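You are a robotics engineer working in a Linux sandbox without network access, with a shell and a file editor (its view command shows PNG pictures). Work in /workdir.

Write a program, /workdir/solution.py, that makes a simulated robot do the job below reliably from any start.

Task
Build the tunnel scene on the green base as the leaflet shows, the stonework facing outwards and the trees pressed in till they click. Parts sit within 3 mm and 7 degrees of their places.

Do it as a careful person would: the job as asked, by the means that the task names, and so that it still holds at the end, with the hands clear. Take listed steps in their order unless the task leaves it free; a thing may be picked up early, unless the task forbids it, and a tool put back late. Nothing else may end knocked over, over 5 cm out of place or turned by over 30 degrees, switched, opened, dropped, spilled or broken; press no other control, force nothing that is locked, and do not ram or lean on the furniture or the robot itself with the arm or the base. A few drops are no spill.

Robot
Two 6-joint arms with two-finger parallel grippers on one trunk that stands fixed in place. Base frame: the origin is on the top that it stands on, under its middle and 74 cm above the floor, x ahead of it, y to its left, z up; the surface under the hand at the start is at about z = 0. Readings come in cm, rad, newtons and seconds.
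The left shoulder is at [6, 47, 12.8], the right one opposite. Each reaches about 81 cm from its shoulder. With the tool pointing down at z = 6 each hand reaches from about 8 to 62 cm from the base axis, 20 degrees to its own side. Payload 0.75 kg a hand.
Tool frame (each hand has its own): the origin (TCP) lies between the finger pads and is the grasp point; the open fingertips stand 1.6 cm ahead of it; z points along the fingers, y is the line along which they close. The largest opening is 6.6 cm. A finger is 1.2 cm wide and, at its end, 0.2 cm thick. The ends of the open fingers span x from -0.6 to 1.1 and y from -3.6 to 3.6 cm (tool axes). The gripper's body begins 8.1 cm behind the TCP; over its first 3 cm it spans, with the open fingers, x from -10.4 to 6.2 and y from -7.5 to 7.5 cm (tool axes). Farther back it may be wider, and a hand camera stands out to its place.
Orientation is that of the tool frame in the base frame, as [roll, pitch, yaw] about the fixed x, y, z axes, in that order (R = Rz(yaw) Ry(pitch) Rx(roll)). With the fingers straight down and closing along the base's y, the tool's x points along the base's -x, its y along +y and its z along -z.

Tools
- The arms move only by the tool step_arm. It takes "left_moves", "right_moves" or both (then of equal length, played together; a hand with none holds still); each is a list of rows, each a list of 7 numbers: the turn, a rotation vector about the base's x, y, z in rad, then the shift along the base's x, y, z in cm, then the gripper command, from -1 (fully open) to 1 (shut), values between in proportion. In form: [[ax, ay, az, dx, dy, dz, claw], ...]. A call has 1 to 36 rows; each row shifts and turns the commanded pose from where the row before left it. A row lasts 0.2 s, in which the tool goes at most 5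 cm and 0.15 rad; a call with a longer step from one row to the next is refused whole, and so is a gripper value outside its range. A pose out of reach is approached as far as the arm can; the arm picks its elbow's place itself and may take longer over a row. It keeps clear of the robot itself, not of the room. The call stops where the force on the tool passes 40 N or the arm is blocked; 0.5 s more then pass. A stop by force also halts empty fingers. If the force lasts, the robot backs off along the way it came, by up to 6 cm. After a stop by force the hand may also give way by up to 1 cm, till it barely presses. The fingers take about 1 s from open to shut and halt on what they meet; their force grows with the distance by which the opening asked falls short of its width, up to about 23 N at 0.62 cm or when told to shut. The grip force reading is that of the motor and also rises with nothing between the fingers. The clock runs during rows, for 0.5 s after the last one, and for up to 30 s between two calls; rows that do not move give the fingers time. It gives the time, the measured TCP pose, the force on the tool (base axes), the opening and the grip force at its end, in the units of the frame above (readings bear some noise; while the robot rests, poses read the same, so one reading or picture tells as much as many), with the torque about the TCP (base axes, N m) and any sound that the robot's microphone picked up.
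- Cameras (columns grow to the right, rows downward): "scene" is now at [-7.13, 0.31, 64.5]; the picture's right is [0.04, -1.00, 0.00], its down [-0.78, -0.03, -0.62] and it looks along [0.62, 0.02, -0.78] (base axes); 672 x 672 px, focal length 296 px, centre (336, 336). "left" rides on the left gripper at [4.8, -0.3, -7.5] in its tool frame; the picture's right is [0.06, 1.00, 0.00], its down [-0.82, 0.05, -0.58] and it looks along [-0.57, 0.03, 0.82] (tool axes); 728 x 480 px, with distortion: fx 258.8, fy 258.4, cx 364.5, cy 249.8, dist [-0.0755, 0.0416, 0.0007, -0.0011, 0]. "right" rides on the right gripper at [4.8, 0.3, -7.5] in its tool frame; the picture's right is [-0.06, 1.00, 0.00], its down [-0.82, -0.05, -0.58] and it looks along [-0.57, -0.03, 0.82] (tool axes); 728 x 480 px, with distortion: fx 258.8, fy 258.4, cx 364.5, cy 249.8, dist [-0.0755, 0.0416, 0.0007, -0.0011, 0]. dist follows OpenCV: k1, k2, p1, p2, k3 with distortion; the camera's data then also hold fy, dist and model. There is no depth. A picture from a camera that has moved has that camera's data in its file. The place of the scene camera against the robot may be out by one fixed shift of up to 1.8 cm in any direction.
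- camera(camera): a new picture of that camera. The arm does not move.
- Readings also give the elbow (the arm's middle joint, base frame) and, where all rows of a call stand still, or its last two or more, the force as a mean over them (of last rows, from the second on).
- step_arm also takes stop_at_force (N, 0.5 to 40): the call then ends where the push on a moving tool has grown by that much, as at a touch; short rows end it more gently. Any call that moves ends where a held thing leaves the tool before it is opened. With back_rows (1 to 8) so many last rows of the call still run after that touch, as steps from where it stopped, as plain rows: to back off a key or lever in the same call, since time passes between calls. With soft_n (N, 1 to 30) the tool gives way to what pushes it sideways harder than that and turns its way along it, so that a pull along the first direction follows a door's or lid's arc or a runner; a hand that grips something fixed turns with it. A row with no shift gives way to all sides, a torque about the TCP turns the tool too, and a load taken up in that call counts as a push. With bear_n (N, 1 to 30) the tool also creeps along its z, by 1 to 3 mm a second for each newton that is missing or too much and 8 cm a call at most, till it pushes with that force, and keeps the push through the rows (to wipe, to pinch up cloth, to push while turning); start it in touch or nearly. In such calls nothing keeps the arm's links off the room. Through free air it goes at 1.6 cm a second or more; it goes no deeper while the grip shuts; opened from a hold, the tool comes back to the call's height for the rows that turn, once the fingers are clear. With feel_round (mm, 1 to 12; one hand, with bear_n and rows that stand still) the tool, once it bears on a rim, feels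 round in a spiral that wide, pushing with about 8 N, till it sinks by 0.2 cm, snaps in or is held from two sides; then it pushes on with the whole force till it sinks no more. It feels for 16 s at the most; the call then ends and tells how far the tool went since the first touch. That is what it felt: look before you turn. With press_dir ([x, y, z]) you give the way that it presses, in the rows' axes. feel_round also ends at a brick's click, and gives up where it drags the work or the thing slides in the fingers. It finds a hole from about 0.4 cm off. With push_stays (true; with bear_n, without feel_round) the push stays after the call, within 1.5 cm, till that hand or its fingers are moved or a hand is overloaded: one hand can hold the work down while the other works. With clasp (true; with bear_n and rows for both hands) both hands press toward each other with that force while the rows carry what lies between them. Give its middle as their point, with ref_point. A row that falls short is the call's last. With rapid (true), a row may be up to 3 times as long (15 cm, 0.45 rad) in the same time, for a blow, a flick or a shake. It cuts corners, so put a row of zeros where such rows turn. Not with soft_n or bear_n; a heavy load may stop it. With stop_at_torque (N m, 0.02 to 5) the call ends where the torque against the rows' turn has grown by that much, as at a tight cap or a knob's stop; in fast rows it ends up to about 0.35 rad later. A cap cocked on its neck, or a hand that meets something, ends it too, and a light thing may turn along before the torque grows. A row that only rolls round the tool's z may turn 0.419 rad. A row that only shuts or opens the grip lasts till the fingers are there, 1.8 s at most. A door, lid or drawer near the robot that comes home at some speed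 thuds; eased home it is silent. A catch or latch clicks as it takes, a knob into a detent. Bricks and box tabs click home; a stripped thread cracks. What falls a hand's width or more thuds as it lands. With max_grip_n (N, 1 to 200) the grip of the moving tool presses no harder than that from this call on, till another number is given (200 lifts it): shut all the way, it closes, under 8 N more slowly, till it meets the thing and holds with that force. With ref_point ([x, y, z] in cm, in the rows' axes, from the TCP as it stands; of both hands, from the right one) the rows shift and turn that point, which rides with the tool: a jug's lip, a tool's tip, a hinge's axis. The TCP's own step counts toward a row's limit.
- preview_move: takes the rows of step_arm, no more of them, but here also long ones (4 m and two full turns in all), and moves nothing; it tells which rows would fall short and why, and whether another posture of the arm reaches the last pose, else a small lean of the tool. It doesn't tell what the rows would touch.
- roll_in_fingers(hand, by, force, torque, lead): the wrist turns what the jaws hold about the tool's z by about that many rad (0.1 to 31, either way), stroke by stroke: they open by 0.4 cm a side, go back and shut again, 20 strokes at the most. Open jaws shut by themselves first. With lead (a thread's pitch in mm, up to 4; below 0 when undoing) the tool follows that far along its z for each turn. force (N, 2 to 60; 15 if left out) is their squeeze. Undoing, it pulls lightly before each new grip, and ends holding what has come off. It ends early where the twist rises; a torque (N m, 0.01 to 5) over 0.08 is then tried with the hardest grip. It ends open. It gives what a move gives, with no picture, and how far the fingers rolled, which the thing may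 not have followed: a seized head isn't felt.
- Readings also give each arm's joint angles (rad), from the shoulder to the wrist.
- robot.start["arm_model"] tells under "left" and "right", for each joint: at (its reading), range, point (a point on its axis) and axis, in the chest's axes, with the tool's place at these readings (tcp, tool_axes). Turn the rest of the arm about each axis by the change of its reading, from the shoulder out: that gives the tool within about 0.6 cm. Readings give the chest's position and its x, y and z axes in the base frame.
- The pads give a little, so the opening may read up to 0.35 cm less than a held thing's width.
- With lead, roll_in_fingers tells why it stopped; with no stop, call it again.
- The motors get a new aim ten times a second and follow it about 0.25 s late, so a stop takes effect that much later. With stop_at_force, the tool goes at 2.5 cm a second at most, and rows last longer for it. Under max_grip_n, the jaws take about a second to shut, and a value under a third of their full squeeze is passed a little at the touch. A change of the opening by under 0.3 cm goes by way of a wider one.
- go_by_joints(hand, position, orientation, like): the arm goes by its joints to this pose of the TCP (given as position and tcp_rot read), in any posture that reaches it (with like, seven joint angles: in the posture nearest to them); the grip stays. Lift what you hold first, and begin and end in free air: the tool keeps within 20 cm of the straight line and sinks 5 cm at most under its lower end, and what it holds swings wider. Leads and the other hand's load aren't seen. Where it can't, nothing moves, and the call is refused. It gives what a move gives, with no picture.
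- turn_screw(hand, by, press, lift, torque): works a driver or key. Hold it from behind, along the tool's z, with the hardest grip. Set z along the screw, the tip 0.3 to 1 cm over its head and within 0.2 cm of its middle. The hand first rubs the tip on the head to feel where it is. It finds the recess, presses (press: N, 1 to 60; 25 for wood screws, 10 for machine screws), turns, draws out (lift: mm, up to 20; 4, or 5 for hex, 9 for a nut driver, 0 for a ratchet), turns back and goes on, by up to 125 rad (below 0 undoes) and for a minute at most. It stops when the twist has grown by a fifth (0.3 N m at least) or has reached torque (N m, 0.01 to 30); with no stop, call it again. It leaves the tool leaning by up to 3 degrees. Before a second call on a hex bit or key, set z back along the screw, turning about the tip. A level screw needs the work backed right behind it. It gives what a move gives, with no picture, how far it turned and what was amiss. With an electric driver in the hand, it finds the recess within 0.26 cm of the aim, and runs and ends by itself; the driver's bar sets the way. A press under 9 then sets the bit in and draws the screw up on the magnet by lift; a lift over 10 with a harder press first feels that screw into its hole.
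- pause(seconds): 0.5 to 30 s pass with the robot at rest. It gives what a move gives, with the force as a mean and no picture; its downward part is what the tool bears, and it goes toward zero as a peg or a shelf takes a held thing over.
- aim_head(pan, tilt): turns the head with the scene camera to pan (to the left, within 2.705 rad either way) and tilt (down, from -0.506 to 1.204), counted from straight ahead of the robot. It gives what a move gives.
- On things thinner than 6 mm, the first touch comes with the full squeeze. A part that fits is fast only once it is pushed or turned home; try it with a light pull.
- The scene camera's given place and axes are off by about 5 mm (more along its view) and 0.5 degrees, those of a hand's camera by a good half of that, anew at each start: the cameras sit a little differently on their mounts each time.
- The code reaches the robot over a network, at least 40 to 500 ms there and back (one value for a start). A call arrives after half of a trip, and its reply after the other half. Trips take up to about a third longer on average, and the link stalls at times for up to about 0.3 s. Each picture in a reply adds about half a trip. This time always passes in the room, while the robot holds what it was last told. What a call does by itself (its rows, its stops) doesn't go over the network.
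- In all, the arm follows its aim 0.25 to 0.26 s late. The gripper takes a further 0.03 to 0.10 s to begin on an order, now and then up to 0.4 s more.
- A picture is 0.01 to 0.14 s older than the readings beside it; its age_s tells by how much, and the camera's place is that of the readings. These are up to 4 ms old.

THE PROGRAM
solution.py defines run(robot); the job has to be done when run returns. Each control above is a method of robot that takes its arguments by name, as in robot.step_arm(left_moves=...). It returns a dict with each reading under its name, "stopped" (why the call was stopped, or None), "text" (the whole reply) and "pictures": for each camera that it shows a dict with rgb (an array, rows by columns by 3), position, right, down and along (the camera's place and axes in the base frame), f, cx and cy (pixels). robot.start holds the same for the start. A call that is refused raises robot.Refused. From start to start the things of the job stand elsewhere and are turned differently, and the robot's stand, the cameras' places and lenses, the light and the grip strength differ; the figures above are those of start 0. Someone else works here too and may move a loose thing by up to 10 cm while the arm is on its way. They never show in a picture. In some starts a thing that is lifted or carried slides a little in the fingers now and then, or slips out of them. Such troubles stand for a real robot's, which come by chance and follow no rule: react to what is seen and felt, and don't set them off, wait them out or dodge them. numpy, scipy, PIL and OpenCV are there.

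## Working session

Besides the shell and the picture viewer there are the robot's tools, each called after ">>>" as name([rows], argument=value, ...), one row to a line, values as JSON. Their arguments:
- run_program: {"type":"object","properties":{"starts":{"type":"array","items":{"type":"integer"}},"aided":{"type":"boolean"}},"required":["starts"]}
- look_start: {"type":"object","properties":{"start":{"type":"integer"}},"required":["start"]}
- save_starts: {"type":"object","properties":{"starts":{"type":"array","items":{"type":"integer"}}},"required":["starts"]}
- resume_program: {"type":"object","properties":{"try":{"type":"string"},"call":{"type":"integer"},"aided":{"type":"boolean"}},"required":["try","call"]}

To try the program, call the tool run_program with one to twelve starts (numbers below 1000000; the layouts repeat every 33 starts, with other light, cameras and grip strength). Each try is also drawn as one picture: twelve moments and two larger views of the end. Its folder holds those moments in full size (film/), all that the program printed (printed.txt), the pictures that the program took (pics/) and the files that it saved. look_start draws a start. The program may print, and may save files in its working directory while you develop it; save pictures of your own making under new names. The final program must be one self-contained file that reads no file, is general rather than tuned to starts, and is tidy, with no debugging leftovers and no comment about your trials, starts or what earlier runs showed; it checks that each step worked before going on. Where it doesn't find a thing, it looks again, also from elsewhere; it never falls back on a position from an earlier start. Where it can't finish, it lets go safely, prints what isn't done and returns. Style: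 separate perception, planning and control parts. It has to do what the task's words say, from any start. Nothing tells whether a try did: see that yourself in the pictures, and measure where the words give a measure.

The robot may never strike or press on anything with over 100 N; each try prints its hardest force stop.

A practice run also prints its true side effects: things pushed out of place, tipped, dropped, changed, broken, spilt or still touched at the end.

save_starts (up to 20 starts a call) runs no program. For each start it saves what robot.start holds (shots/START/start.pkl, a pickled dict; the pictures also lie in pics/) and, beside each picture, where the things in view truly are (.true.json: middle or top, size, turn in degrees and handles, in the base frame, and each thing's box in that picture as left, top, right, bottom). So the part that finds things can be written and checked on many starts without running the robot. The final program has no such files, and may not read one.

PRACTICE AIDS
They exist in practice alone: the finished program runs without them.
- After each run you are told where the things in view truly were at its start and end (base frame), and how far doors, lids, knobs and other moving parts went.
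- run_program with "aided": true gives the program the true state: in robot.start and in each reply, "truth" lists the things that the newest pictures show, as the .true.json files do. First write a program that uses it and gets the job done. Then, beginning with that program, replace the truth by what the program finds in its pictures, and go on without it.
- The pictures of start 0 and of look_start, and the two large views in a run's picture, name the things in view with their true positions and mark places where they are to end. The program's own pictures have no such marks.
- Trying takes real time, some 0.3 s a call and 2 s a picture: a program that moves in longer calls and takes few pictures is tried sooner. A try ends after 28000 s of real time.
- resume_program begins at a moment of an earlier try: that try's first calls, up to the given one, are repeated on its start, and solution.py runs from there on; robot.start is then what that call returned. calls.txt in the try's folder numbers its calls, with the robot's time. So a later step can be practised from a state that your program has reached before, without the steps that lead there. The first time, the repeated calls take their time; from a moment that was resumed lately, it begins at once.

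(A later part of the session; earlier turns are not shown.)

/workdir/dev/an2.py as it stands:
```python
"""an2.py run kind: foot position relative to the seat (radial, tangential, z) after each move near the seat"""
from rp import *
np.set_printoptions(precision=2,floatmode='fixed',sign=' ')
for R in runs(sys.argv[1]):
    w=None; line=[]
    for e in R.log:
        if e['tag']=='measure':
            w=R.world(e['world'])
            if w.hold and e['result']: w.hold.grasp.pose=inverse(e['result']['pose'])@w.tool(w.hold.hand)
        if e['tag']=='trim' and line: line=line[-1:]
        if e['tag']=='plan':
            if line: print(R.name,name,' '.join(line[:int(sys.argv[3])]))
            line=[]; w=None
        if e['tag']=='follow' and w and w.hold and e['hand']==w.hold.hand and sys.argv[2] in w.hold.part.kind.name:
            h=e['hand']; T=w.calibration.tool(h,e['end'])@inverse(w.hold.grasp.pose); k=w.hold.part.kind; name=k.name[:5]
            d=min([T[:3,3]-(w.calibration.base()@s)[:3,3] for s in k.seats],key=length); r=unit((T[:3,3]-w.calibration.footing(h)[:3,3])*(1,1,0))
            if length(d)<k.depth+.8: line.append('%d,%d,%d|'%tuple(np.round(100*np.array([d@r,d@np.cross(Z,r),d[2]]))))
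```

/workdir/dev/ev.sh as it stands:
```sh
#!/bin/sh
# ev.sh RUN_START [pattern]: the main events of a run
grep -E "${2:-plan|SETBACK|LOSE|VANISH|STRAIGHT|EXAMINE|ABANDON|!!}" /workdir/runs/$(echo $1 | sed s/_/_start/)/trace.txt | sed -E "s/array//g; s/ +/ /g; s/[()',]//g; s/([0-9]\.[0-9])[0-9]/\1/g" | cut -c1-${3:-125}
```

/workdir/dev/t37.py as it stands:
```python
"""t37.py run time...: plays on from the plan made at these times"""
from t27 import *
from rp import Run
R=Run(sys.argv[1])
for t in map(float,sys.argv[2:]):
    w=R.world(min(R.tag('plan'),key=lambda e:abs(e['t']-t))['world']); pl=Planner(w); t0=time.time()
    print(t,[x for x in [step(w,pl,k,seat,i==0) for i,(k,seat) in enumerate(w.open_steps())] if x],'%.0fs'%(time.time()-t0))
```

>>> run_program(starts=[133,139,142,145,147,154,157,158,163,132,144,137], aided=true)

```text
start 133: the program ran to its end; ended at 2008 s after 903 calls; force stops 0; side effects: none; picture: runs/017_start133/film.png
truly, at the start (base frame, cm): scenic base middle [29.1, -0.5, 2.2], turned -90.0 degrees; double track middle [13.2, -0.5, 2.3], turned -90.0 degrees; painted portal middle [38.0, 24.0, 5.3], turned -90.0 degrees; painted left-hand wall middle [28.0, 28.0, 3.8], turned -90.0 degrees; painted right-hand wall middle [28.0, 20.0, 3.8], turned -90.0 degrees; grassy slope middle [16.3, -37.2, 3.5], turned -5.0 degrees; double track middle [13.2, -24.5, 2.3], turned -90.0 degrees; painted portal middle [33.0, 24.0, 5.3], turned -90.0 degrees; painted left-hand wall middle [23.0, 28.0, 3.8], turned -90.0 degrees; painted right-hand wall middle [23.0, 20.0, 3.8], turned -90.0 degrees; grassy slope middle [21.5, -29.5, 4.6], turned -90.0 degrees; hollow hill middle [33.6, -27.1, 5.9], turned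 -168.0 degrees; lineside hut middle [32.1, -38.3, 1.4], turned -38.0 degrees; model tree middle [44.2, 28.8, 3.5], turned -103.0 degrees; model tree middle [1.3, 32.9, 1.3], turned 150.0 degrees; model tree middle [7.2, 5.6, 3.5], turned -106.0 degrees
truly, at the end (base frame, cm): scenic base middle [29.1, -0.5, 2.2], turned -90.0 degrees; double track middle [29.1, -7.9, 3.5], turned -90.0 degrees; painted portal middle [29.1, 2.9, 6.3], turned -180.0 degrees; painted left-hand wall middle [21.6, -3.9, 4.8], turned 0.0 degrees; painted right-hand wall middle [21.6, 3.0, 4.8], turned -180.0 degrees; grassy slope middle [21.4, -0.5, 6.1], turned -90.0 degrees; double track middle [29.1, 7.0, 3.5], turned 90.0 degrees; painted portal middle [29.1, -3.8, 6.3], turned 0.0 degrees; painted left-hand wall middle [36.7, 3.0, 4.8], turned 180.0 degrees; painted right-hand wall middle [36.7, -3.8, 4.8], turned 0.0 degrees; grassy slope middle [36.8, -0.5, 6.1], turned 90.0 degrees; hollow hill middle [29.1, -0.5, 7.3], turned -90.0 degrees; lineside hut middle [32.1, -38.3, 1.4], turned -38.0 degrees; model tree middle [44.2, 28.8, 3.5], turned -103.0 degrees; model tree middle [1.3, 32.9, 1.3], turned 150.0 degrees; model tree middle [15.1, 29.5, 5.0], turned -154.0 degrees
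VERDICT ['hut 28.96 t0 y52', 'tree 42.01 t0 y0', 'tree 19.52 t0 y0'] 4
14 setbacks t 2006 cpu 135 mem 161 pics 257

start 139: the program ran to its end; ended at 1821 s after 990 calls; force stops 0; side effects: none; picture: runs/017_start139/film.png
truly, at the start (base frame, cm): scenic base middle [34.1, 4.5, 2.2], turned -90.0 degrees; double track middle [18.2, 4.5, 2.3], turned -90.0 degrees; painted portal middle [43.0, 29.0, 5.3], turned -90.0 degrees; painted left-hand wall middle [33.0, 33.0, 3.8], turned -90.0 degrees; painted right-hand wall middle [33.0, 25.0, 3.8], turned -90.0 degrees; grassy slope middle [40.2, -22.5, 4.6], turned -128.0 degrees; double track middle [18.2, -19.5, 2.3], turned -90.0 degrees; painted portal middle [38.0, 29.0, 5.3], turned -90.0 degrees; painted left-hand wall middle [28.0, 33.0, 3.8], turned -90.0 degrees; painted right-hand wall middle [28.0, 25.0, 3.8], turned -90.0 degrees; grassy slope middle [29.8, -27.1, 4.6], turned 149.0 degrees; hollow hill middle [9.5, -19.0, 4.8], turned -167.0 degrees; lineside hut middle [17.5, -30.5, 1.4], turned 58.0 degrees; model tree middle [16.9, 38.3, 3.5], turned 37.0 degrees; model tree middle [11.0, 1.0, 3.5], turned -22.0 degrees; model tree middle [9.0, 23.1, 3.5], turned 55.0 degrees
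truly, at the end (base frame, cm): scenic base middle [34.1, 4.5, 2.2], turned -90.0 degrees; double track middle [34.3, 12.0, 3.7], turned -90.0 degrees; painted portal middle [34.1, 8.0, 6.3], turned -180.0 degrees; painted left-hand wall middle [41.7, 7.9, 4.8], turned -180.0 degrees; painted right-hand wall middle [26.5, 8.0, 4.8], turned -180.0 degrees; grassy slope middle [41.8, 4.6, 6.1], turned 90.0 degrees; double track middle [34.1, -2.9, 3.5], turned 90.0 degrees; painted portal middle [34.1, 1.1, 6.3], turned 0.0 degrees; painted left-hand wall middle [26.5, 1.1, 4.8], turned 0.0 degrees; painted right-hand wall middle [41.7, 1.1, 4.8], turned 0.0 degrees; grassy slope middle [26.4, 4.5, 6.1], turned -90.0 degrees; hollow hill middle [34.1, 4.5, 7.3], turned -90.0 degrees; lineside hut middle [27.9, -6.0, 4.4], turned -90.0 degrees; model tree middle [27.1, 15.0, 6.0], turned -32.0 degrees; model tree middle [41.9, -7.5, 6.0], turned -20.0 degrees; model tree middle [41.6, 16.0, 6.0], turned 94.0 degrees
VERDICT OK 0
10 setbacks t 1820 cpu 160 mem 164 pics 281

start 142: the program ran to its end; ended at 1932 s after 1008 calls; force stops 0; side effects: none; picture: runs/017_start142/film.png
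truly, at the start (base frame, cm): scenic base middle [34.1, 4.5, 2.2], turned -90.0 degrees; double track middle [18.2, 4.5, 2.3], turned -90.0 degrees; painted portal middle [43.0, 29.0, 5.3], turned -90.0 degrees; painted left-hand wall middle [33.0, 33.0, 3.8], turned -90.0 degrees; painted right-hand wall middle [33.0, 25.0, 3.8], turned -90.0 degrees; grassy slope middle [9.2, -8.9, 3.5], turned -75.0 degrees; double track middle [18.2, -19.5, 2.3], turned -90.0 degrees; painted portal middle [38.0, 29.0, 5.3], turned -90.0 degrees; painted left-hand wall middle [28.0, 33.0, 3.8], turned -90.0 degrees; painted right-hand wall middle [28.0, 25.0, 3.8], turned -90.0 degrees; grassy slope middle [29.3, -30.6, 4.0], turned 93.0 degrees; hollow hill middle [44.0, -33.8, 5.3], turned -17.0 degrees; lineside hut middle [38.5, -31.0, 1.2], turned 17.0 degrees; model tree middle [17.0, 38.6, 1.8], turned 179.0 degrees; model tree middle [31.2, 40.8, 3.5], turned 34.0 degrees; model tree middle [11.4, 3.5, 3.5], turned -94.0 degrees
truly, at the end (base frame, cm): scenic base middle [34.1, 4.6, 2.2], turned -90.0 degrees; double track middle [34.2, -2.8, 3.5], turned -90.0 degrees; painted portal middle [34.1, 8.2, 6.3], turned -180.0 degrees; painted left-hand wall middle [41.7, 8.0, 4.8], turned 180.0 degrees; painted right-hand wall middle [26.6, 8.0, 4.8], turned -180.0 degrees; grassy slope middle [41.8, 4.6, 6.1], turned 90.0 degrees; double track middle [34.1, 12.0, 3.5], turned 90.0 degrees; painted portal middle [34.1, 1.2, 6.3], turned 0.0 degrees; painted left-hand wall middle [26.5, 1.2, 4.8], turned 0.0 degrees; painted right-hand wall middle [41.7, 1.2, 4.8], turned -1.0 degrees; grassy slope middle [26.4, 4.5, 6.1], turned -90.0 degrees; hollow hill middle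 [34.1, 4.6, 7.3], turned -90.0 degrees; lineside hut middle [27.9, -6.0, 4.4], turned -90.0 degrees; model tree middle [16.9, 38.6, 1.7], turned 179.0 degrees; model tree middle [41.9, -7.4, 6.0], turned 58.0 degrees; model tree middle [41.6, 16.1, 6.0], turned -101.0 degrees
VERDICT ['tree 14.53 t0 y0'] 1
21 setbacks t 1932 cpu 227 mem 170 pics 302

start 145: the program ran to its end; ended at 1993 s after 887 calls; force stops 0; side effects: none; picture: runs/017_start145/film.png
truly, at the start (base frame, cm): scenic base middle [29.1, 4.5, 2.2], turned -90.0 degrees; double track middle [13.2, 4.5, 2.3], turned -90.0 degrees; painted portal middle [38.0, 29.0, 5.3], turned -90.0 degrees; painted left-hand wall middle [28.0, 33.0, 3.8], turned -90.0 degrees; painted right-hand wall middle [28.0, 25.0, 3.8], turned -90.0 degrees; grassy slope middle [24.3, -32.9, 3.5], turned 6.0 degrees; double track middle [13.2, -19.5, 2.3], turned -90.0 degrees; painted portal middle [33.0, 29.0, 5.3], turned -90.0 degrees; painted left-hand wall middle [23.0, 33.0, 3.8], turned -90.0 degrees; painted right-hand wall middle [23.0, 25.0, 3.8], turned -90.0 degrees; grassy slope middle [43.6, -25.9, 3.7], turned -169.0 degrees; hollow hill middle [22.0, -19.5, 5.9], turned -149.0 degrees; lineside hut middle [37.2, -33.8, 1.4], turned -151.0 degrees; model tree middle [23.3, 39.4, 3.5], turned 100.0 degrees; model tree middle [2.4, 30.8, 1.3], turned -157.0 degrees; model tree middle [18.2, 40.6, 3.5], turned -7.0 degrees
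truly, at the end (base frame, cm): scenic base middle [29.1, 4.5, 2.2], turned -90.0 degrees; double track middle [29.1, 12.0, 3.5], turned 90.0 degrees; painted portal middle [29.1, 7.9, 6.3], turned 180.0 degrees; painted left-hand wall middle [21.5, 1.1, 4.8], turned 0.0 degrees; painted right-hand wall middle [21.6, 7.9, 4.8], turned -180.0 degrees; grassy slope middle [21.4, 4.5, 6.1], turned -91.0 degrees; double track middle [29.1, -3.0, 3.5], turned -90.0 degrees; painted portal middle [29.1, 1.1, 6.3], turned 0.0 degrees; painted left-hand wall middle [36.7, 7.9, 4.8], turned -180.0 degrees; painted right-hand wall middle [36.6, 1.1, 4.8], turned 0.0 degrees; grassy slope middle [36.8, 4.5, 6.1], turned 90.0 degrees; hollow hill middle [29.1, 4.5, 7.3], turned -90.0 degrees; lineside hut middle [22.9, -6.0, 4.4], turned -90.0 degrees; model tree middle [36.9, -7.5, 6.0], turned 66.0 degrees; model tree middle [22.1, 15.0, 6.0], turned -158.0 degrees; model tree middle [36.6, 16.0, 6.0], turned -53.0 degrees
VERDICT OK 0
6 setbacks t 1991 cpu 136 mem 161 pics 255

start 147: the program ran to its end; ended at 1792 s after 896 calls; force stops 0; side effects: none; picture: runs/017_start147/film.png
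truly, at the start (base frame, cm): scenic base middle [34.1, -0.5, 2.2], turned -90.0 degrees; double track middle [18.2, -0.5, 2.3], turned -90.0 degrees; painted portal middle [43.0, 24.0, 5.3], turned -90.0 degrees; painted left-hand wall middle [33.0, 28.0, 3.8], turned -90.0 degrees; painted right-hand wall middle [33.0, 20.0, 3.8], turned -90.0 degrees; grassy slope middle [29.2, -21.4, 4.6], turned -90.0 degrees; double track middle [18.2, -24.5, 2.3], turned -90.0 degrees; painted portal middle [38.0, 24.0, 5.3], turned -90.0 degrees; painted left-hand wall middle [28.0, 28.0, 3.8], turned -90.0 degrees; painted right-hand wall middle [28.0, 20.0, 3.8], turned -90.0 degrees; grassy slope middle [8.0, -24.0, 3.5], turned -63.0 degrees; hollow hill middle [54.6, -29.9, 2.9], turned -166.0 degrees; lineside hut middle [35.6, -31.4, 2.5], turned -135.0 degrees; model tree middle [20.0, 11.9, 2.4], turned 131.0 degrees; model tree middle [12.9, 35.2, 3.5], turned 57.0 degrees; model tree middle [12.2, 20.9, 3.5], turned 157.0 degrees
truly, at the end (base frame, cm): scenic base middle [34.1, -0.5, 2.2], turned -90.0 degrees; double track middle [34.1, 6.9, 3.5], turned -90.0 degrees; painted portal middle [34.1, 2.9, 6.3], turned -180.0 degrees; painted left-hand wall middle [26.5, -3.9, 4.8], turned 0.0 degrees; painted right-hand wall middle [41.6, -3.9, 4.8], turned 0.0 degrees; grassy slope middle [26.4, -0.5, 6.1], turned -90.0 degrees; double track middle [34.1, -8.0, 3.5], turned -90.0 degrees; painted portal middle [34.1, -3.9, 6.3], turned 0.0 degrees; painted left-hand wall middle [41.7, 2.9, 4.8], turned 180.0 degrees; painted right-hand wall middle [26.5, 3.0, 4.8], turned -180.0 degrees; grassy slope middle [41.8, -0.5, 6.1], turned 90.0 degrees; hollow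 hill middle [34.1, -0.5, 7.3], turned -90.0 degrees; lineside hut middle [27.9, -11.0, 4.4], turned -90.0 degrees; model tree middle [27.1, 10.0, 6.0], turned 105.0 degrees; model tree middle [41.6, 11.0, 6.0], turned 167.0 degrees; model tree middle [41.9, -12.5, 6.0], turned 165.0 degrees
VERDICT OK 0
6 setbacks t 1792 cpu 150 mem 157 pics 264

start 154: the program ran to its end; ended at 416 s after 238 calls; force stops 0; side effects: none; picture: runs/017_start154/film.png
truly, at the start (base frame, cm): scenic base middle [29.1, 4.5, 2.2], turned -90.0 degrees; double track middle [13.2, 4.5, 2.3], turned -90.0 degrees; painted portal middle [38.0, 29.0, 5.3], turned -90.0 degrees; painted left-hand wall middle [28.0, 33.0, 3.8], turned -90.0 degrees; painted right-hand wall middle [28.0, 25.0, 3.8], turned -90.0 degrees; grassy slope middle [30.2, -15.2, 4.6], turned 167.0 degrees; double track middle [13.2, -19.5, 2.3], turned -90.0 degrees; painted portal middle [33.0, 29.0, 5.3], turned -90.0 degrees; painted left-hand wall middle [23.0, 33.0, 3.8], turned -90.0 degrees; painted right-hand wall middle [23.0, 25.0, 3.8], turned -90.0 degrees; grassy slope middle [27.8, -26.6, 4.6], turned -8.0 degrees; hollow hill middle [3.8, -17.8, 4.8], turned -123.0 degrees; lineside hut middle [21.0, -22.5, 2.5], turned -21.0 degrees; model tree middle [6.6, 28.0, 3.5], turned -10.0 degrees; model tree middle [17.9, 38.8, 3.5], turned -165.0 degrees; model tree middle [18.4, 44.2, 3.5], turned 91.0 degrees
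truly, at the end (base frame, cm): scenic base middle [29.1, 4.5, 2.2], turned -90.0 degrees; double track middle [29.1, 12.0, 3.5], turned 90.0 degrees; painted portal middle [38.0, 29.0, 5.3], turned -90.0 degrees; painted left-hand wall middle [28.0, 33.0, 3.8], turned -90.0 degrees; painted right-hand wall middle [28.0, 25.0, 3.8], turned -90.0 degrees; grassy slope middle [30.2, -15.2, 4.6], turned 167.0 degrees; double track middle [13.2, -19.5, 2.3], turned -90.0 degrees; painted portal middle [33.0, 29.0, 5.3], turned -90.0 degrees; painted left-hand wall middle [23.0, 33.0, 3.8], turned -90.0 degrees; painted right-hand wall middle [23.0, 25.0, 3.8], turned -90.0 degrees; grassy slope middle [27.8, -26.6, 4.6], turned -8.0 degrees; hollow hill middle [3.8, -17.8, 4.8], turned -123.0 degrees; lineside hut middle [21.0, -22.5, 2.5], turned -21.0 degrees; model tree middle [6.6, 28.0, 3.5], turned -10.0 degrees; model tree middle [17.9, 38.8, 3.5], turned -165.0 degrees; model tree middle [18.4, 44.2, 3.5], turned 91.0 degrees
VERDICT ['track 14.95 t0 y0', 'portal 28.19 t0 y89', 'portal 21.48 t0 y90'] 14
28 setbacks t 416 cpu 57 mem 153 pics 83

start 157: the program ran to its end; ended at 1701 s after 812 calls; force stops 0; side effects: none; picture: runs/017_start157/film.png
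truly, at the start (base frame, cm): scenic base middle [34.1, -0.5, 2.2], turned -90.0 degrees; double track middle [18.2, -0.5, 2.3], turned -90.0 degrees; painted portal middle [43.0, 24.0, 5.3], turned -90.0 degrees; painted left-hand wall middle [33.0, 28.0, 3.8], turned -90.0 degrees; painted right-hand wall middle [33.0, 20.0, 3.8], turned -90.0 degrees; grassy slope middle [38.7, -27.8, 4.6], turned 12.0 degrees; double track middle [18.2, -24.5, 2.3], turned -90.0 degrees; painted portal middle [38.0, 24.0, 5.3], turned -90.0 degrees; painted left-hand wall middle [28.0, 28.0, 3.8], turned -90.0 degrees; painted right-hand wall middle [28.0, 20.0, 3.8], turned -90.0 degrees; grassy slope middle [23.9, -37.6, 3.5], turned -149.0 degrees; hollow hill middle [36.1, -38.9, 4.8], turned 104.0 degrees; lineside hut middle [25.5, -27.2, 2.5], turned 114.0 degrees; model tree middle [13.9, 36.5, 1.3], turned -88.0 degrees; model tree middle [14.4, 17.7, 1.7], turned -137.0 degrees; model tree middle [24.0, 51.8, 1.3], turned 151.0 degrees
truly, at the end (base frame, cm): scenic base middle [34.1, -0.5, 2.2], turned -90.0 degrees; double track middle [34.1, 6.9, 3.5], turned -90.0 degrees; painted portal middle [34.1, 2.9, 6.3], turned -180.0 degrees; painted left-hand wall middle [26.5, -3.9, 4.8], turned 0.0 degrees; painted right-hand wall middle [41.6, -3.9, 4.8], turned 0.0 degrees; grassy slope middle [26.4, -0.5, 6.1], turned -90.0 degrees; double track middle [34.1, -7.9, 3.5], turned -90.0 degrees; painted portal middle [34.1, -3.9, 6.3], turned 0.0 degrees; painted right-hand wall middle [26.5, 2.9, 4.8], turned 180.0 degrees; grassy slope middle [41.8, -0.5, 6.1], turned 90.0 degrees; hollow hill middle [34.1, -0.5, 7.3], turned -90.0 degrees; lineside hut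 middle [27.8, -11.0, 4.4], turned -90.0 degrees; model tree middle [41.6, 11.0, 6.0], turned 122.0 degrees; model tree middle [41.9, -12.5, 6.0], turned -88.0 degrees; model tree middle [27.1, 10.0, 6.0], turned -10.0 degrees; yellow lead middle [31.9, 60.7, 0.2]
VERDICT OK 0
3 setbacks t 1699 cpu 139 mem 163 pics 234

start 158: the program ran to its end; ended at 1530 s after 734 calls; force stops 0; side effects: none; picture: runs/017_start158/film.png
truly, at the start (base frame, cm): scenic base middle [39.3, 4.5, 2.2], turned -91.0 degrees; double track middle [23.4, 4.7, 2.3], turned -91.0 degrees; painted portal middle [48.5, 28.9, 5.3], turned -91.0 degrees; painted left-hand wall middle [38.5, 33.0, 3.8], turned -91.0 degrees; painted right-hand wall middle [38.4, 25.1, 3.8], turned -91.0 degrees; grassy slope middle [36.7, -20.7, 4.6], turned -114.0 degrees; double track middle [23.1, -19.3, 2.3], turned -91.0 degrees; painted portal middle [43.5, 29.0, 5.3], turned -91.0 degrees; painted left-hand wall middle [33.5, 33.1, 3.8], turned -91.0 degrees; painted right-hand wall middle [33.4, 25.1, 3.8], turned -91.0 degrees; grassy slope middle [36.3, -31.1, 4.0], turned -115.0 degrees; hollow hill middle [48.7, -33.6, 4.8], turned -104.0 degrees; lineside hut middle [46.6, -23.6, 2.5], turned 75.0 degrees; model tree middle [24.0, 15.0, 2.4], turned 108.0 degrees; model tree middle [15.0, 8.1, 3.5], turned -74.0 degrees; model tree middle [30.4, 39.4, 3.5], turned -27.0 degrees
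truly, at the end (base frame, cm): scenic base middle [39.3, 4.5, 2.2], turned -91.0 degrees; double track middle [39.4, 12.0, 3.5], turned -91.0 degrees; painted portal middle [39.3, 8.1, 6.3], turned 179.0 degrees; grassy slope middle [47.0, 4.5, 6.1], turned 89.0 degrees; double track middle [39.2, -2.9, 3.5], turned -91.0 degrees; painted portal middle [39.2, 1.1, 6.3], turned -1.0 degrees; painted left-hand wall middle [31.7, 1.2, 4.8], turned -1.0 degrees; painted right-hand wall middle [31.7, 8.1, 4.8], turned 179.0 degrees; grassy slope middle [31.5, 4.6, 6.1], turned -91.0 degrees; hollow hill middle [39.3, 4.5, 7.3], turned -91.0 degrees; lineside hut middle [33.0, -5.9, 4.4], turned -90.0 degrees; model tree middle [32.4, 15.1, 6.0], turned 90.0 degrees; model tree middle [46.9, -7.5, 6.0], turned -111.0 degrees; model tree middle [46.9, 16.0, 6.0], turned -45.0 degrees; yellow lead middle [36.9, 65.7, 0.2]; red lead middle [32.1, 67.4, 0.2]
VERDICT OK 0
0 setbacks t 1528 cpu 113 mem 151 pics 209

start 163: the program ran to its end; ended at 1576 s after 741 calls; force stops 0; side effects: none; picture: runs/017_start163/film.png
truly, at the start (base frame, cm): scenic base middle [39.1, 4.5, 2.2], turned -90.0 degrees; double track middle [23.2, 4.5, 2.3], turned -90.0 degrees; painted portal middle [48.0, 29.0, 5.3], turned -90.0 degrees; painted left-hand wall middle [38.0, 33.0, 3.8], turned -90.0 degrees; painted right-hand wall middle [38.0, 25.0, 3.8], turned -90.0 degrees; grassy slope middle [15.1, -20.9, 3.5], turned -67.0 degrees; double track middle [23.2, -19.5, 2.3], turned -90.0 degrees; painted portal middle [43.0, 29.0, 5.3], turned -90.0 degrees; painted left-hand wall middle [33.0, 33.0, 3.8], turned -90.0 degrees; painted right-hand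 wall middle [33.0, 25.0, 3.8], turned -90.0 degrees; grassy slope middle [42.1, -33.4, 3.9], turned -176.0 degrees; hollow hill middle [41.9, -20.5, 5.9], turned 176.0 degrees; lineside hut middle [31.1, -32.6, 1.4], turned 20.0 degrees; model tree middle [56.2, 30.9, 3.5], turned 57.0 degrees; model tree middle [20.2, 42.2, 3.5], turned 155.0 degrees; model tree middle [15.0, 9.8, 3.5], turned 80.0 degrees
truly, at the end (base frame, cm): scenic base middle [39.1, 4.5, 2.2], turned -90.0 degrees; double track middle [39.0, 11.9, 3.5], turned -90.0 degrees; painted portal middle [39.1, 7.9, 6.3], turned -180.0 degrees; painted left-hand wall middle [31.5, 1.0, 4.8], turned 0.0 degrees; painted right-hand wall middle [46.6, 1.0, 4.8], turned 0.0 degrees; grassy slope middle [46.8, 4.5, 6.1], turned 89.0 degrees; double track middle [39.1, -3.0, 3.5], turned 90.0 degrees; painted portal middle [39.0, 1.1, 6.3], turned 0.0 degrees; painted right-hand wall middle [31.5, 7.9, 4.8], turned 180.0 degrees; grassy slope middle [31.3, 4.5, 6.1], turned -90.0 degrees; hollow hill middle [39.0, 4.5, 7.3], turned -90.0 degrees; lineside hut middle [32.8, -6.0, 4.4], turned -90.0 degrees; model tree middle [32.1, 15.0, 6.0], turned 16.0 degrees; model tree middle [46.6, 16.0, 6.0], turned 133.0 degrees; model tree middle [46.8, -7.5, 6.0], turned 49.0 degrees; yellow lead middle [36.9, 65.7, 0.2]
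VERDICT OK 0
0 setbacks t 1574 cpu 123 mem 154 pics 217

start 132: the program ran to its end; ended at 1989 s after 1002 calls; force stops 0; side effects: none; picture: runs/017_start132/film.png
truly, at the start (base frame, cm): scenic base middle [39.1, -0.5, 2.2], turned -90.0 degrees; double track middle [23.2, -0.5, 2.3], turned -90.0 degrees; painted portal middle [48.0, 24.0, 5.3], turned -90.0 degrees; painted left-hand wall middle [38.0, 28.0, 3.8], turned -90.0 degrees; painted right-hand wall middle [38.0, 20.0, 3.8], turned -90.0 degrees; grassy slope middle [31.5, -21.0, 4.6], turned -90.0 degrees; double track middle [23.2, -24.5, 2.3], turned -90.0 degrees; painted portal middle [43.0, 24.0, 5.3], turned -90.0 degrees; painted left-hand wall middle [33.0, 28.0, 3.8], turned -90.0 degrees; painted right-hand wall middle [33.0, 20.0, 3.8], turned -90.0 degrees; grassy slope middle [41.3, -39.9, 3.5], turned -8.0 degrees; hollow hill middle [40.8, -20.1, 5.9], turned -89.0 degrees; lineside hut middle [17.5, -19.5, 1.4], turned -29.0 degrees; model tree middle [17.4, 34.6, 3.5], turned -137.0 degrees; model tree middle [16.8, -8.2, 3.5], turned -97.0 degrees; model tree middle [17.6, 17.2, 3.5], turned -16.0 degrees
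truly, at the end (base frame, cm): scenic base middle [39.0, -0.5, 2.2], turned -90.0 degrees; double track middle [39.0, 6.9, 3.5], turned -90.0 degrees; painted portal middle [38.9, -3.9, 6.3], turned 0.0 degrees; painted left-hand wall middle [46.6, 2.9, 4.8], turned 180.0 degrees; painted right-hand wall middle [31.4, 2.9, 4.8], turned 180.0 degrees; grassy slope middle [46.6, -0.5, 6.1], turned 90.0 degrees; double track middle [38.9, -7.9, 3.5], turned -90.0 degrees; painted portal middle [39.0, 2.9, 6.3], turned 180.0 degrees; painted left-hand wall middle [31.4, -3.9, 4.8], turned 0.0 degrees; painted right-hand wall middle [46.6, -3.9, 4.8], turned 0.0 degrees; grassy slope middle [31.3, -0.5, 6.1], turned -90.0 degrees; hollow hill middle [39.0, -0.5, 7.3], turned -90.0 degrees; lineside hut middle [32.7, -11.0, 4.4], turned -90.0 degrees; model tree middle [32.0, 10.0, 6.0], turned -149.0 degrees; model tree middle [46.8, -12.5, 6.0], turned -132.0 degrees; model tree middle [46.5, 11.0, 6.0], turned 16.0 degrees
VERDICT OK 0
8 setbacks t 1988 cpu 142 mem 157 pics 282

start 144: the program ran to its end; ended at 1451 s after 775 calls; force stops 0; side effects: none; picture: runs/017_start144/film.png
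truly, at the start (base frame, cm): scenic base middle [34.1, 9.5, 2.2], turned -90.0 degrees; double track middle [18.2, 9.5, 2.3], turned -90.0 degrees; painted portal middle [43.0, 34.0, 5.3], turned -90.0 degrees; painted left-hand wall middle [33.0, 38.0, 3.8], turned -90.0 degrees; painted right-hand wall middle [33.0, 30.0, 3.8], turned -90.0 degrees; grassy slope middle [28.8, -13.7, 4.6], turned 162.0 degrees; double track middle [18.2, -14.5, 2.3], turned -90.0 degrees; painted portal middle [38.0, 34.0, 5.3], turned -90.0 degrees; painted left-hand wall middle [28.0, 38.0, 3.8], turned -90.0 degrees; painted right-hand wall middle [28.0, 30.0, 3.8], turned -90.0 degrees; grassy slope middle [27.0, -25.2, 4.2], turned 139.0 degrees; hollow hill middle [39.0, -11.5, 5.9], turned -90.0 degrees; lineside hut middle [41.1, -28.1, 1.4], turned 90.0 degrees; model tree middle [9.7, 16.6, 3.5], turned -42.0 degrees; model tree middle [20.8, 49.3, 3.5], turned 146.0 degrees; model tree middle [17.1, -1.4, 2.4], turned -64.0 degrees
truly, at the end (base frame, cm): scenic base middle [34.1, 9.5, 2.2], turned -90.0 degrees; double track middle [34.0, 16.9, 3.5], turned -90.0 degrees; painted portal middle [34.1, 12.9, 6.3], turned -180.0 degrees; painted left-hand wall middle [41.7, 12.9, 4.8], turned -180.0 degrees; painted right-hand wall middle [26.5, 12.9, 4.8], turned -180.0 degrees; grassy slope middle [41.7, 9.6, 6.1], turned 90.0 degrees; double track middle [34.1, 2.0, 3.5], turned -90.0 degrees; painted portal middle [34.1, 6.1, 6.3], turned 0.0 degrees; painted left-hand wall middle [26.5, 6.1, 4.8], turned 0.0 degrees; painted right-hand wall middle [41.7, 6.1, 4.8], turned 0.0 degrees; grassy slope middle [26.4, 9.5, 6.1], turned -89.0 degrees; hollow hill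 middle [34.1, 9.5, 7.3], turned -90.0 degrees; lineside hut middle [27.9, -1.0, 4.4], turned -90.0 degrees; model tree middle [41.9, -2.5, 6.0], turned -21.0 degrees; model tree middle [41.6, 21.0, 6.0], turned 105.0 degrees; model tree middle [27.1, 20.0, 6.0], turned 71.0 degrees
VERDICT OK 0
1 setbacks t 1450 cpu 127 mem 151 pics 219

start 137: the program ran to its end; ended at 1343 s after 706 calls; force stops 0; side effects: none; picture: runs/017_start137/film.png
truly, at the start (base frame, cm): scenic base middle [29.1, 4.5, 2.2], turned -90.0 degrees; double track middle [13.2, 4.5, 2.3], turned -90.0 degrees; painted portal middle [38.0, 29.0, 5.3], turned -90.0 degrees; painted left-hand wall middle [28.0, 33.0, 3.8], turned -90.0 degrees; painted right-hand wall middle [28.0, 25.0, 3.8], turned -90.0 degrees; grassy slope middle [4.8, -13.2, 3.5], turned -80.0 degrees; double track middle [13.2, -19.5, 2.3], turned -90.0 degrees; painted portal middle [33.0, 29.0, 5.3], turned -90.0 degrees; painted left-hand wall middle [23.0, 33.0, 3.8], turned -90.0 degrees; painted right-hand wall middle [23.0, 25.0, 3.8], turned -90.0 degrees; grassy slope middle [43.0, -25.6, 4.0], turned -160.0 degrees; hollow hill middle [26.1, -16.6, 5.9], turned 112.0 degrees; lineside hut middle [8.8, -6.5, 1.4], turned 75.0 degrees; model tree middle [5.7, 12.9, 3.5], turned 43.0 degrees; model tree middle [3.8, 7.4, 3.5], turned -58.0 degrees; model tree middle [-6.0, 21.0, 1.3], turned 75.0 degrees
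truly, at the end (base frame, cm): scenic base middle [29.1, 4.5, 2.2], turned -90.0 degrees; double track middle [29.1, 11.9, 3.5], turned 90.0 degrees; painted portal middle [29.1, 8.0, 6.3], turned -180.0 degrees; painted left-hand wall middle [36.7, 8.0, 4.8], turned 180.0 degrees; painted right-hand wall middle [21.5, 8.0, 4.8], turned 180.0 degrees; grassy slope middle [36.8, 4.5, 6.1], turned 90.0 degrees; double track middle [29.1, -3.0, 3.5], turned 90.0 degrees; painted portal middle [29.1, 1.1, 6.3], turned 0.0 degrees; painted left-hand wall middle [21.5, 1.1, 4.8], turned 0.0 degrees; painted right-hand wall middle [36.7, 1.1, 4.8], turned 0.0 degrees; grassy slope middle [21.4, 4.5, 6.1], turned -90.0 degrees; hollow hill middle [29.1, 4.6, 7.3], turned -90.0 degrees; lineside hut middle [22.9, -5.9, 4.4], turned -90.0 degrees; model tree middle [36.9, -7.5, 6.0], turned -7.0 degrees; model tree middle [36.6, 16.0, 6.0], turned -73.0 degrees; model tree middle [22.1, 15.0, 6.0], turned -39.0 degrees
VERDICT OK 0
1 setbacks t 1343 cpu 125 mem 157 pics 208
```

```bash
cd /workdir; mkdir -p snap; cat src/*.py > snap/v017.py; cd dev; P="SETBACK|LOSE|VANISH|STRAIGHT|EXAMINE|ABANDON|!! [^s]"; for s in 133 154 142; do echo == $s; ./ev.sh 017_$s "$P" 90 | awk '{k=$2 $3 $4 $5; if(k!=p && k!=q) print; q=p; p=k}' | head -22; done
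```

```text
== 133
 340 LOSE track
 340 SETBACK no way is found to bring a track to its seat 
 428 SETBACK the track hasnt gone in 
 560 SETBACK no way is found to bring a track to its seat 
 560 ABANDON
 584 LOSE track
 612 EXAMINE track
 689 SETBACK the track hasnt gone in 
 706 SETBACK the left arm hasnt got to where it was sent t: 705.9 left_position: [16.3 -4.
 867 ABANDON
 887 LOSE track
 914 SETBACK the track has shifted 
 1031 SETBACK the portal cant be made out in the hand 
 1230 EXAMINE right-hand wall
 1785 SETBACK the slope has slipped in the fingers 
== 154
 238 SETBACK the track hasnt gone in 
 253 SETBACK the track has slipped in the fingers 
 266 !! None stopped in row 1 left hand: the held thing left the tool; the commanded pose 
 267 SETBACK stopped in row 1 left hand: the held thing left the tool; the commanded pose 
 268 LOSE track
 290 SETBACK the track has shifted 
 351 SETBACK there is no free way for the right hand 
== 142
 221 SETBACK the track hasnt gone in 
 411 LOSE track
 411 SETBACK the fingers didnt close on the track as they should 
 554 SETBACK no way is found to bring a track to its seat 
 747 EXAMINE portal
 759 STRAIGHTEN portal [-3.4 0.0 0.0] [ 0.2 -0.0 0.9] call 416
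 1152 SETBACK the hill has met something on its way in 
 1692 LOSE tree
 1692 SETBACK no way is found to bring a tree to its seat 
```

```bash
cd /workdir/dev; P="SETBACK|LOSE|VANISH|STRAIGHT|EXAMINE|ABANDON|!! [^s]"; for s in 139 145 147 157 132 144 137 158 163; do echo == $s; ./ev.sh 017_$s "$P" 70 | sed 's/SETBACK //' | tr '\n' ';'; echo; done; ./py an2.py 017 track 7 | head -40
```

```text
== 139
 331 the track hasnt gone in ; 391 the track hasnt gone in ; 445 the track hasnt gone in ; 486 the track hasnt gone in ; 534 the track hasnt gone in ; 536 ABANDON; 554 LOSE track; 1354 EXAMINE left-hand wall; 1375 EXAMINE track; 1602 LOSE tree; 1602 the fingers didnt close on the tree as they should ; 1603 the left arm hasnt got to where it was sent t: 1603.1 le; 1655 LOSE tree; 1655 the fingers didnt close on the tree as they should ; 1688 the left arm hasnt got to where it was sent t: 1688.4 le; 1711 !! None stopped in row 1 left hand: the held thing left the tool; 1711 stopped in row 1 left hand: the held thing left the tool; 1717 VANISHED tree [-33.8 -17.2 -2.4]; 1717 LOSE tree; 1787 EXAMINE slope; 1805 EXAMINE track;
== 145
 186 the track has shifted ; 200 the track has shifted ; 284 the track hasnt gone in ; 338 the track hasnt gone in ; 1328 !! None stopped in row 9 right hand: the held thing left the too; 1331 stopped in row 9 right hand: the held thing left the too; 1332 LOSE slope; 1357 LOSE slope; 1357 the slope is not where it should be ;
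== 147
 305 the portal cant be made out in the hand ; 482 the right-hand wall has met something on its way in ; 501 the right-hand wall has met something on its way in ; 612 EXAMINE portal; 626 STRAIGHTEN portal [ 3.4 -0.0 0.0] [-0.1 0.0 0.9] call 311; 656 EXAMINE portal; 1058 LOSE hill; 1058 the hill is not where it should be ; 1177 the slope has shifted ; 1327 the slope has met something on its way in ; 1764 EXAMINE slope;
== 157
 527 the right-hand wall has met something on its way in ; 550 the right-hand wall has met something on its way in ; 679 EXAMINE portal; 694 STRAIGHTEN portal [3.3 0.0 0.0] [-0.1 -0. 0.9] call 329; 725 EXAMINE portal; 1091 LOSE slope; 1091 the slope is not where it should be ;
== 132
 177 !! None stopped in row 12 left hand: the held thing left the tool; 180 stopped in row 12 left hand: the held thing left the tool; 181 LOSE track; 395 EXAMINE portal; 409 STRAIGHTEN portal [ 3.3 -0. 0.0] [-0.1 0. 0.9] call 197; 437 EXAMINE portal; 673 the right-hand wall hasnt gone in ; 728 the right-hand wall hasnt gone in ; 780 the right-hand wall hasnt gone in ; 901 the right-hand wall hasnt gone in ; 952 the right-hand wall hasnt gone in ; 999 the right-hand wall hasnt gone in ; 1138 EXAMINE portal; 1150 STRAIGHTEN portal [ 3.4 -0.0 0.0] [ 0.1 -0.0 0.9] call 569; 1173 EXAMINE portal; 1351 LOSE left-hand wall; 1351 no way is found to bring a left-hand wall to its seat ;
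== 144
 1087 the slope has met something on its way in ;
== 137
 444 EXAMINE portal; 456 STRAIGHTEN portal [-3.4 0. 0.0] [ 0.1 -0. 0.9] call 230; 487 EXAMINE portal; 1045 LOSE hut; 1045 the hut is not where it should be ;
== 158
 1276 EXAMINE right-hand wall;
== 163
 1543 !! pop None;
017_132 track 10,-1,93| -9,-6,25| 1,-3,2| -5,-5,15|
017_132 track 4,0,86| -8,-1,13| 2,5,2| 2,7,4|
017_133 track 11,-3,61| 4,-3,5| 5,-4,2| 1,-2,-1|
017_133 track 11,-5,68| 18,-8,29| 23,-6,30| 7,-2,32| 5,-1,32| 9,-1,31| 4,-2,30|
017_133 track 11,1,71| 12,4,37| 18,2,35| 3,-3,34| 3,-8,36| 1,-4,34| -1,1,32|
017_133 track 14,-4,81| -2,-6,39| 10,-1,33| 10,5,31| 11,9,31| 12,12,30| 16,10,31|
017_133 track 15,7,91| 19,10,47| 18,9,46| 11,4,46| 7,2,44|
017_133 track 14,-2,77| 10,-4,27| 10,-4,24| 0,-10,23| 5,-7,23|
017_133 track 5,5,73| 22,-4,28| 24,-7,23| 22,-6,23| 15,-4,26| 10,-1,25| 14,-2,25|
017_133 track 19,3,82| 10,0,25| 14,-3,23| 14,-3,23| 9,-2,24| 11,-3,22| 15,-3,23|
017_133 track 13,-4,87| -3,-9,15| 12,-3,4| 14,-3,4| 17,-5,6|
017_137 track 14,-4,81| -9,-2,10| 2,1,5| 5,-4,2|
017_137 track 12,-2,85| 1,1,21| 4,3,19| 5,1,20| 4,3,20| 3,4,14| 3,5,15|
017_139 track 17,-1,73| 4,0,23| 10,1,19| 3,4,19| 3,2,19| 8,4,15| 9,1,13|
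017_139 track 8,1,81| 8,14,30| 16,14,34| 11,3,32| 6,-8,35| 12,-8,33| 5,-9,31|
017_139 track 16,7,84| 12,22,32| 16,20,36| 1,-9,31| 7,-16,30| 5,-8,30| 9,-10,30|
017_139 track 9,12,70| 13,17,27| 16,19,32| 5,-9,23| 8,-13,23| 8,-10,24| 7,-13,24|
017_139 track 12,-4,59| 23,-1,34| 21,1,31| 14,-9,30| 19,-12,31| 17,-11,32| 13,-13,30|
017_139 track 13,6,75| 18,19,33| 21,18,37| 9,-3,35| 16,-17,33| 22,-17,32| 23,-19,32|
017_139 track 19,-4,80| 5,-1,20| -3,-1,9| -7,5,4|
017_142 track 4,-2,48| 12,-7,27| 9,-4,28| 5,-7,28| 6,-6,28| 4,-5,26| -6,-6,23|
017_142 track 8,-3,97| -8,-4,33| 9,-11,28| -6,-10,27| -4,-9,27| -2,-5,27| -2,-6,27|
017_142 track 8,-8,93| -4,-3,32| 4,-2,32| -7,1,32| 3,-2,32| 14,-7,26| -10,-8,27|
017_142 track 13,1,56| 8,2,-13| 0,5,-12| 0,5,-3|
017_142 track 14,-5,81| 0,1,7| 4,-2,4| 2,-4,3|
017_144 track 21,-1,83| -3,-7,8| -2,-6,7| 2,-9,7|
017_144 track 8,-6,68| -1,-2,13| 14,-4,7| 16,-3,8| 16,0,9|
017_145 track 16,7,81| 3,-6,30| 5,-7,36| -9,-4,33| -14,-4,32| -9,-6,32| -12,12,30|
017_145 track 12,6,66| 10,-1,35| 1,5,29| 3,4,29| 4,5,29| 4,4,27| -3,6,28|
017_145 track 17,-6,81| -8,8,11| -4,4,5| -5,-2,6|
017_145 track 11,-3,73| -2,0,14| 3,1,15| 1,1,15| 2,1,14| -5,0,13|
017_147 track 15,0,75| 4,-1,5| 7,-1,7| 13,-7,6|
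017_147 track 4,0,77| 1,-3,5| 0,-3,2| 1,-4,-6|
017_154 track 10,4,65| 0,5,14| 4,3,14| 0,0,13| 4,4,14| 9,0,15| 2,-3,14|
017_154 track 12,-4,75| -7,-2,-2| 0,2,-4| -7,1,0|
017_157 track 8,-2,83| -4,0,5| 2,-1,1| 7,-2,0|
017_157 track 10,-5,86| 0,-7,19| 3,-4,15| 1,-1,13| 4,-1,14| -12,-12,5|
017_158 track 15,0,63| 3,1,-1| 8,0,-3| 4,-1,-5|
017_158 track 10,-8,65| -2,-3,10| 0,0,11| -3,-4,10| 3,-2,9|
017_163 track 15,-8,83| 1,-5,6| 2,-5,7| 2,-7,6|
```

```bash
cd /workdir && wc -l src/*.py && ls dev && ls | head -50
```

```text
   256 src/a_geometry.py
   188 src/b_kit.py
    94 src/c_body.py
   303 src/d_perception.py
   456 src/e_parts.py
   354 src/f_planning.py
   225 src/g_control.py
   406 src/h_job.py
  2282 total
an1.py
an2.py
an3.py
an4.py
an5.py
an_motor.py
an_motor2.py
dv.py
e1.py
e2.py
e3.py
e4.py
e5.py
e6.py
ed.py
ev.sh
exlib.py
hooks.py
kcal.py
kin.py
load.py
mk.sh
models0.py
models1.py
mont.py
off.py
old_control.py
py
rp.py
sol.py
t1.py
t10.py
t11.py
t12.py
t13.py
t14.py
t15.py
t16.py
t17.py
t18.py
t19.py
t2.py
t20.py
t21.py
t22.py
t23.py
t24.py
t25.py
t26.py
t27.py
t28.py
t29.py
t3.py
t30.py
t31.py
t32.py
t33.py
t34.py
t35.py
t36.py
t37.py
t4.py
t5.py
t6.py
t7.py
t8.py
t9.py
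tr.py
truth.py
v1.py
x_ins.py
x_prev.py
x_rock.py
x_stock.py
dev
pics
runs
shots
snap
solution.py
src
start0
v
```

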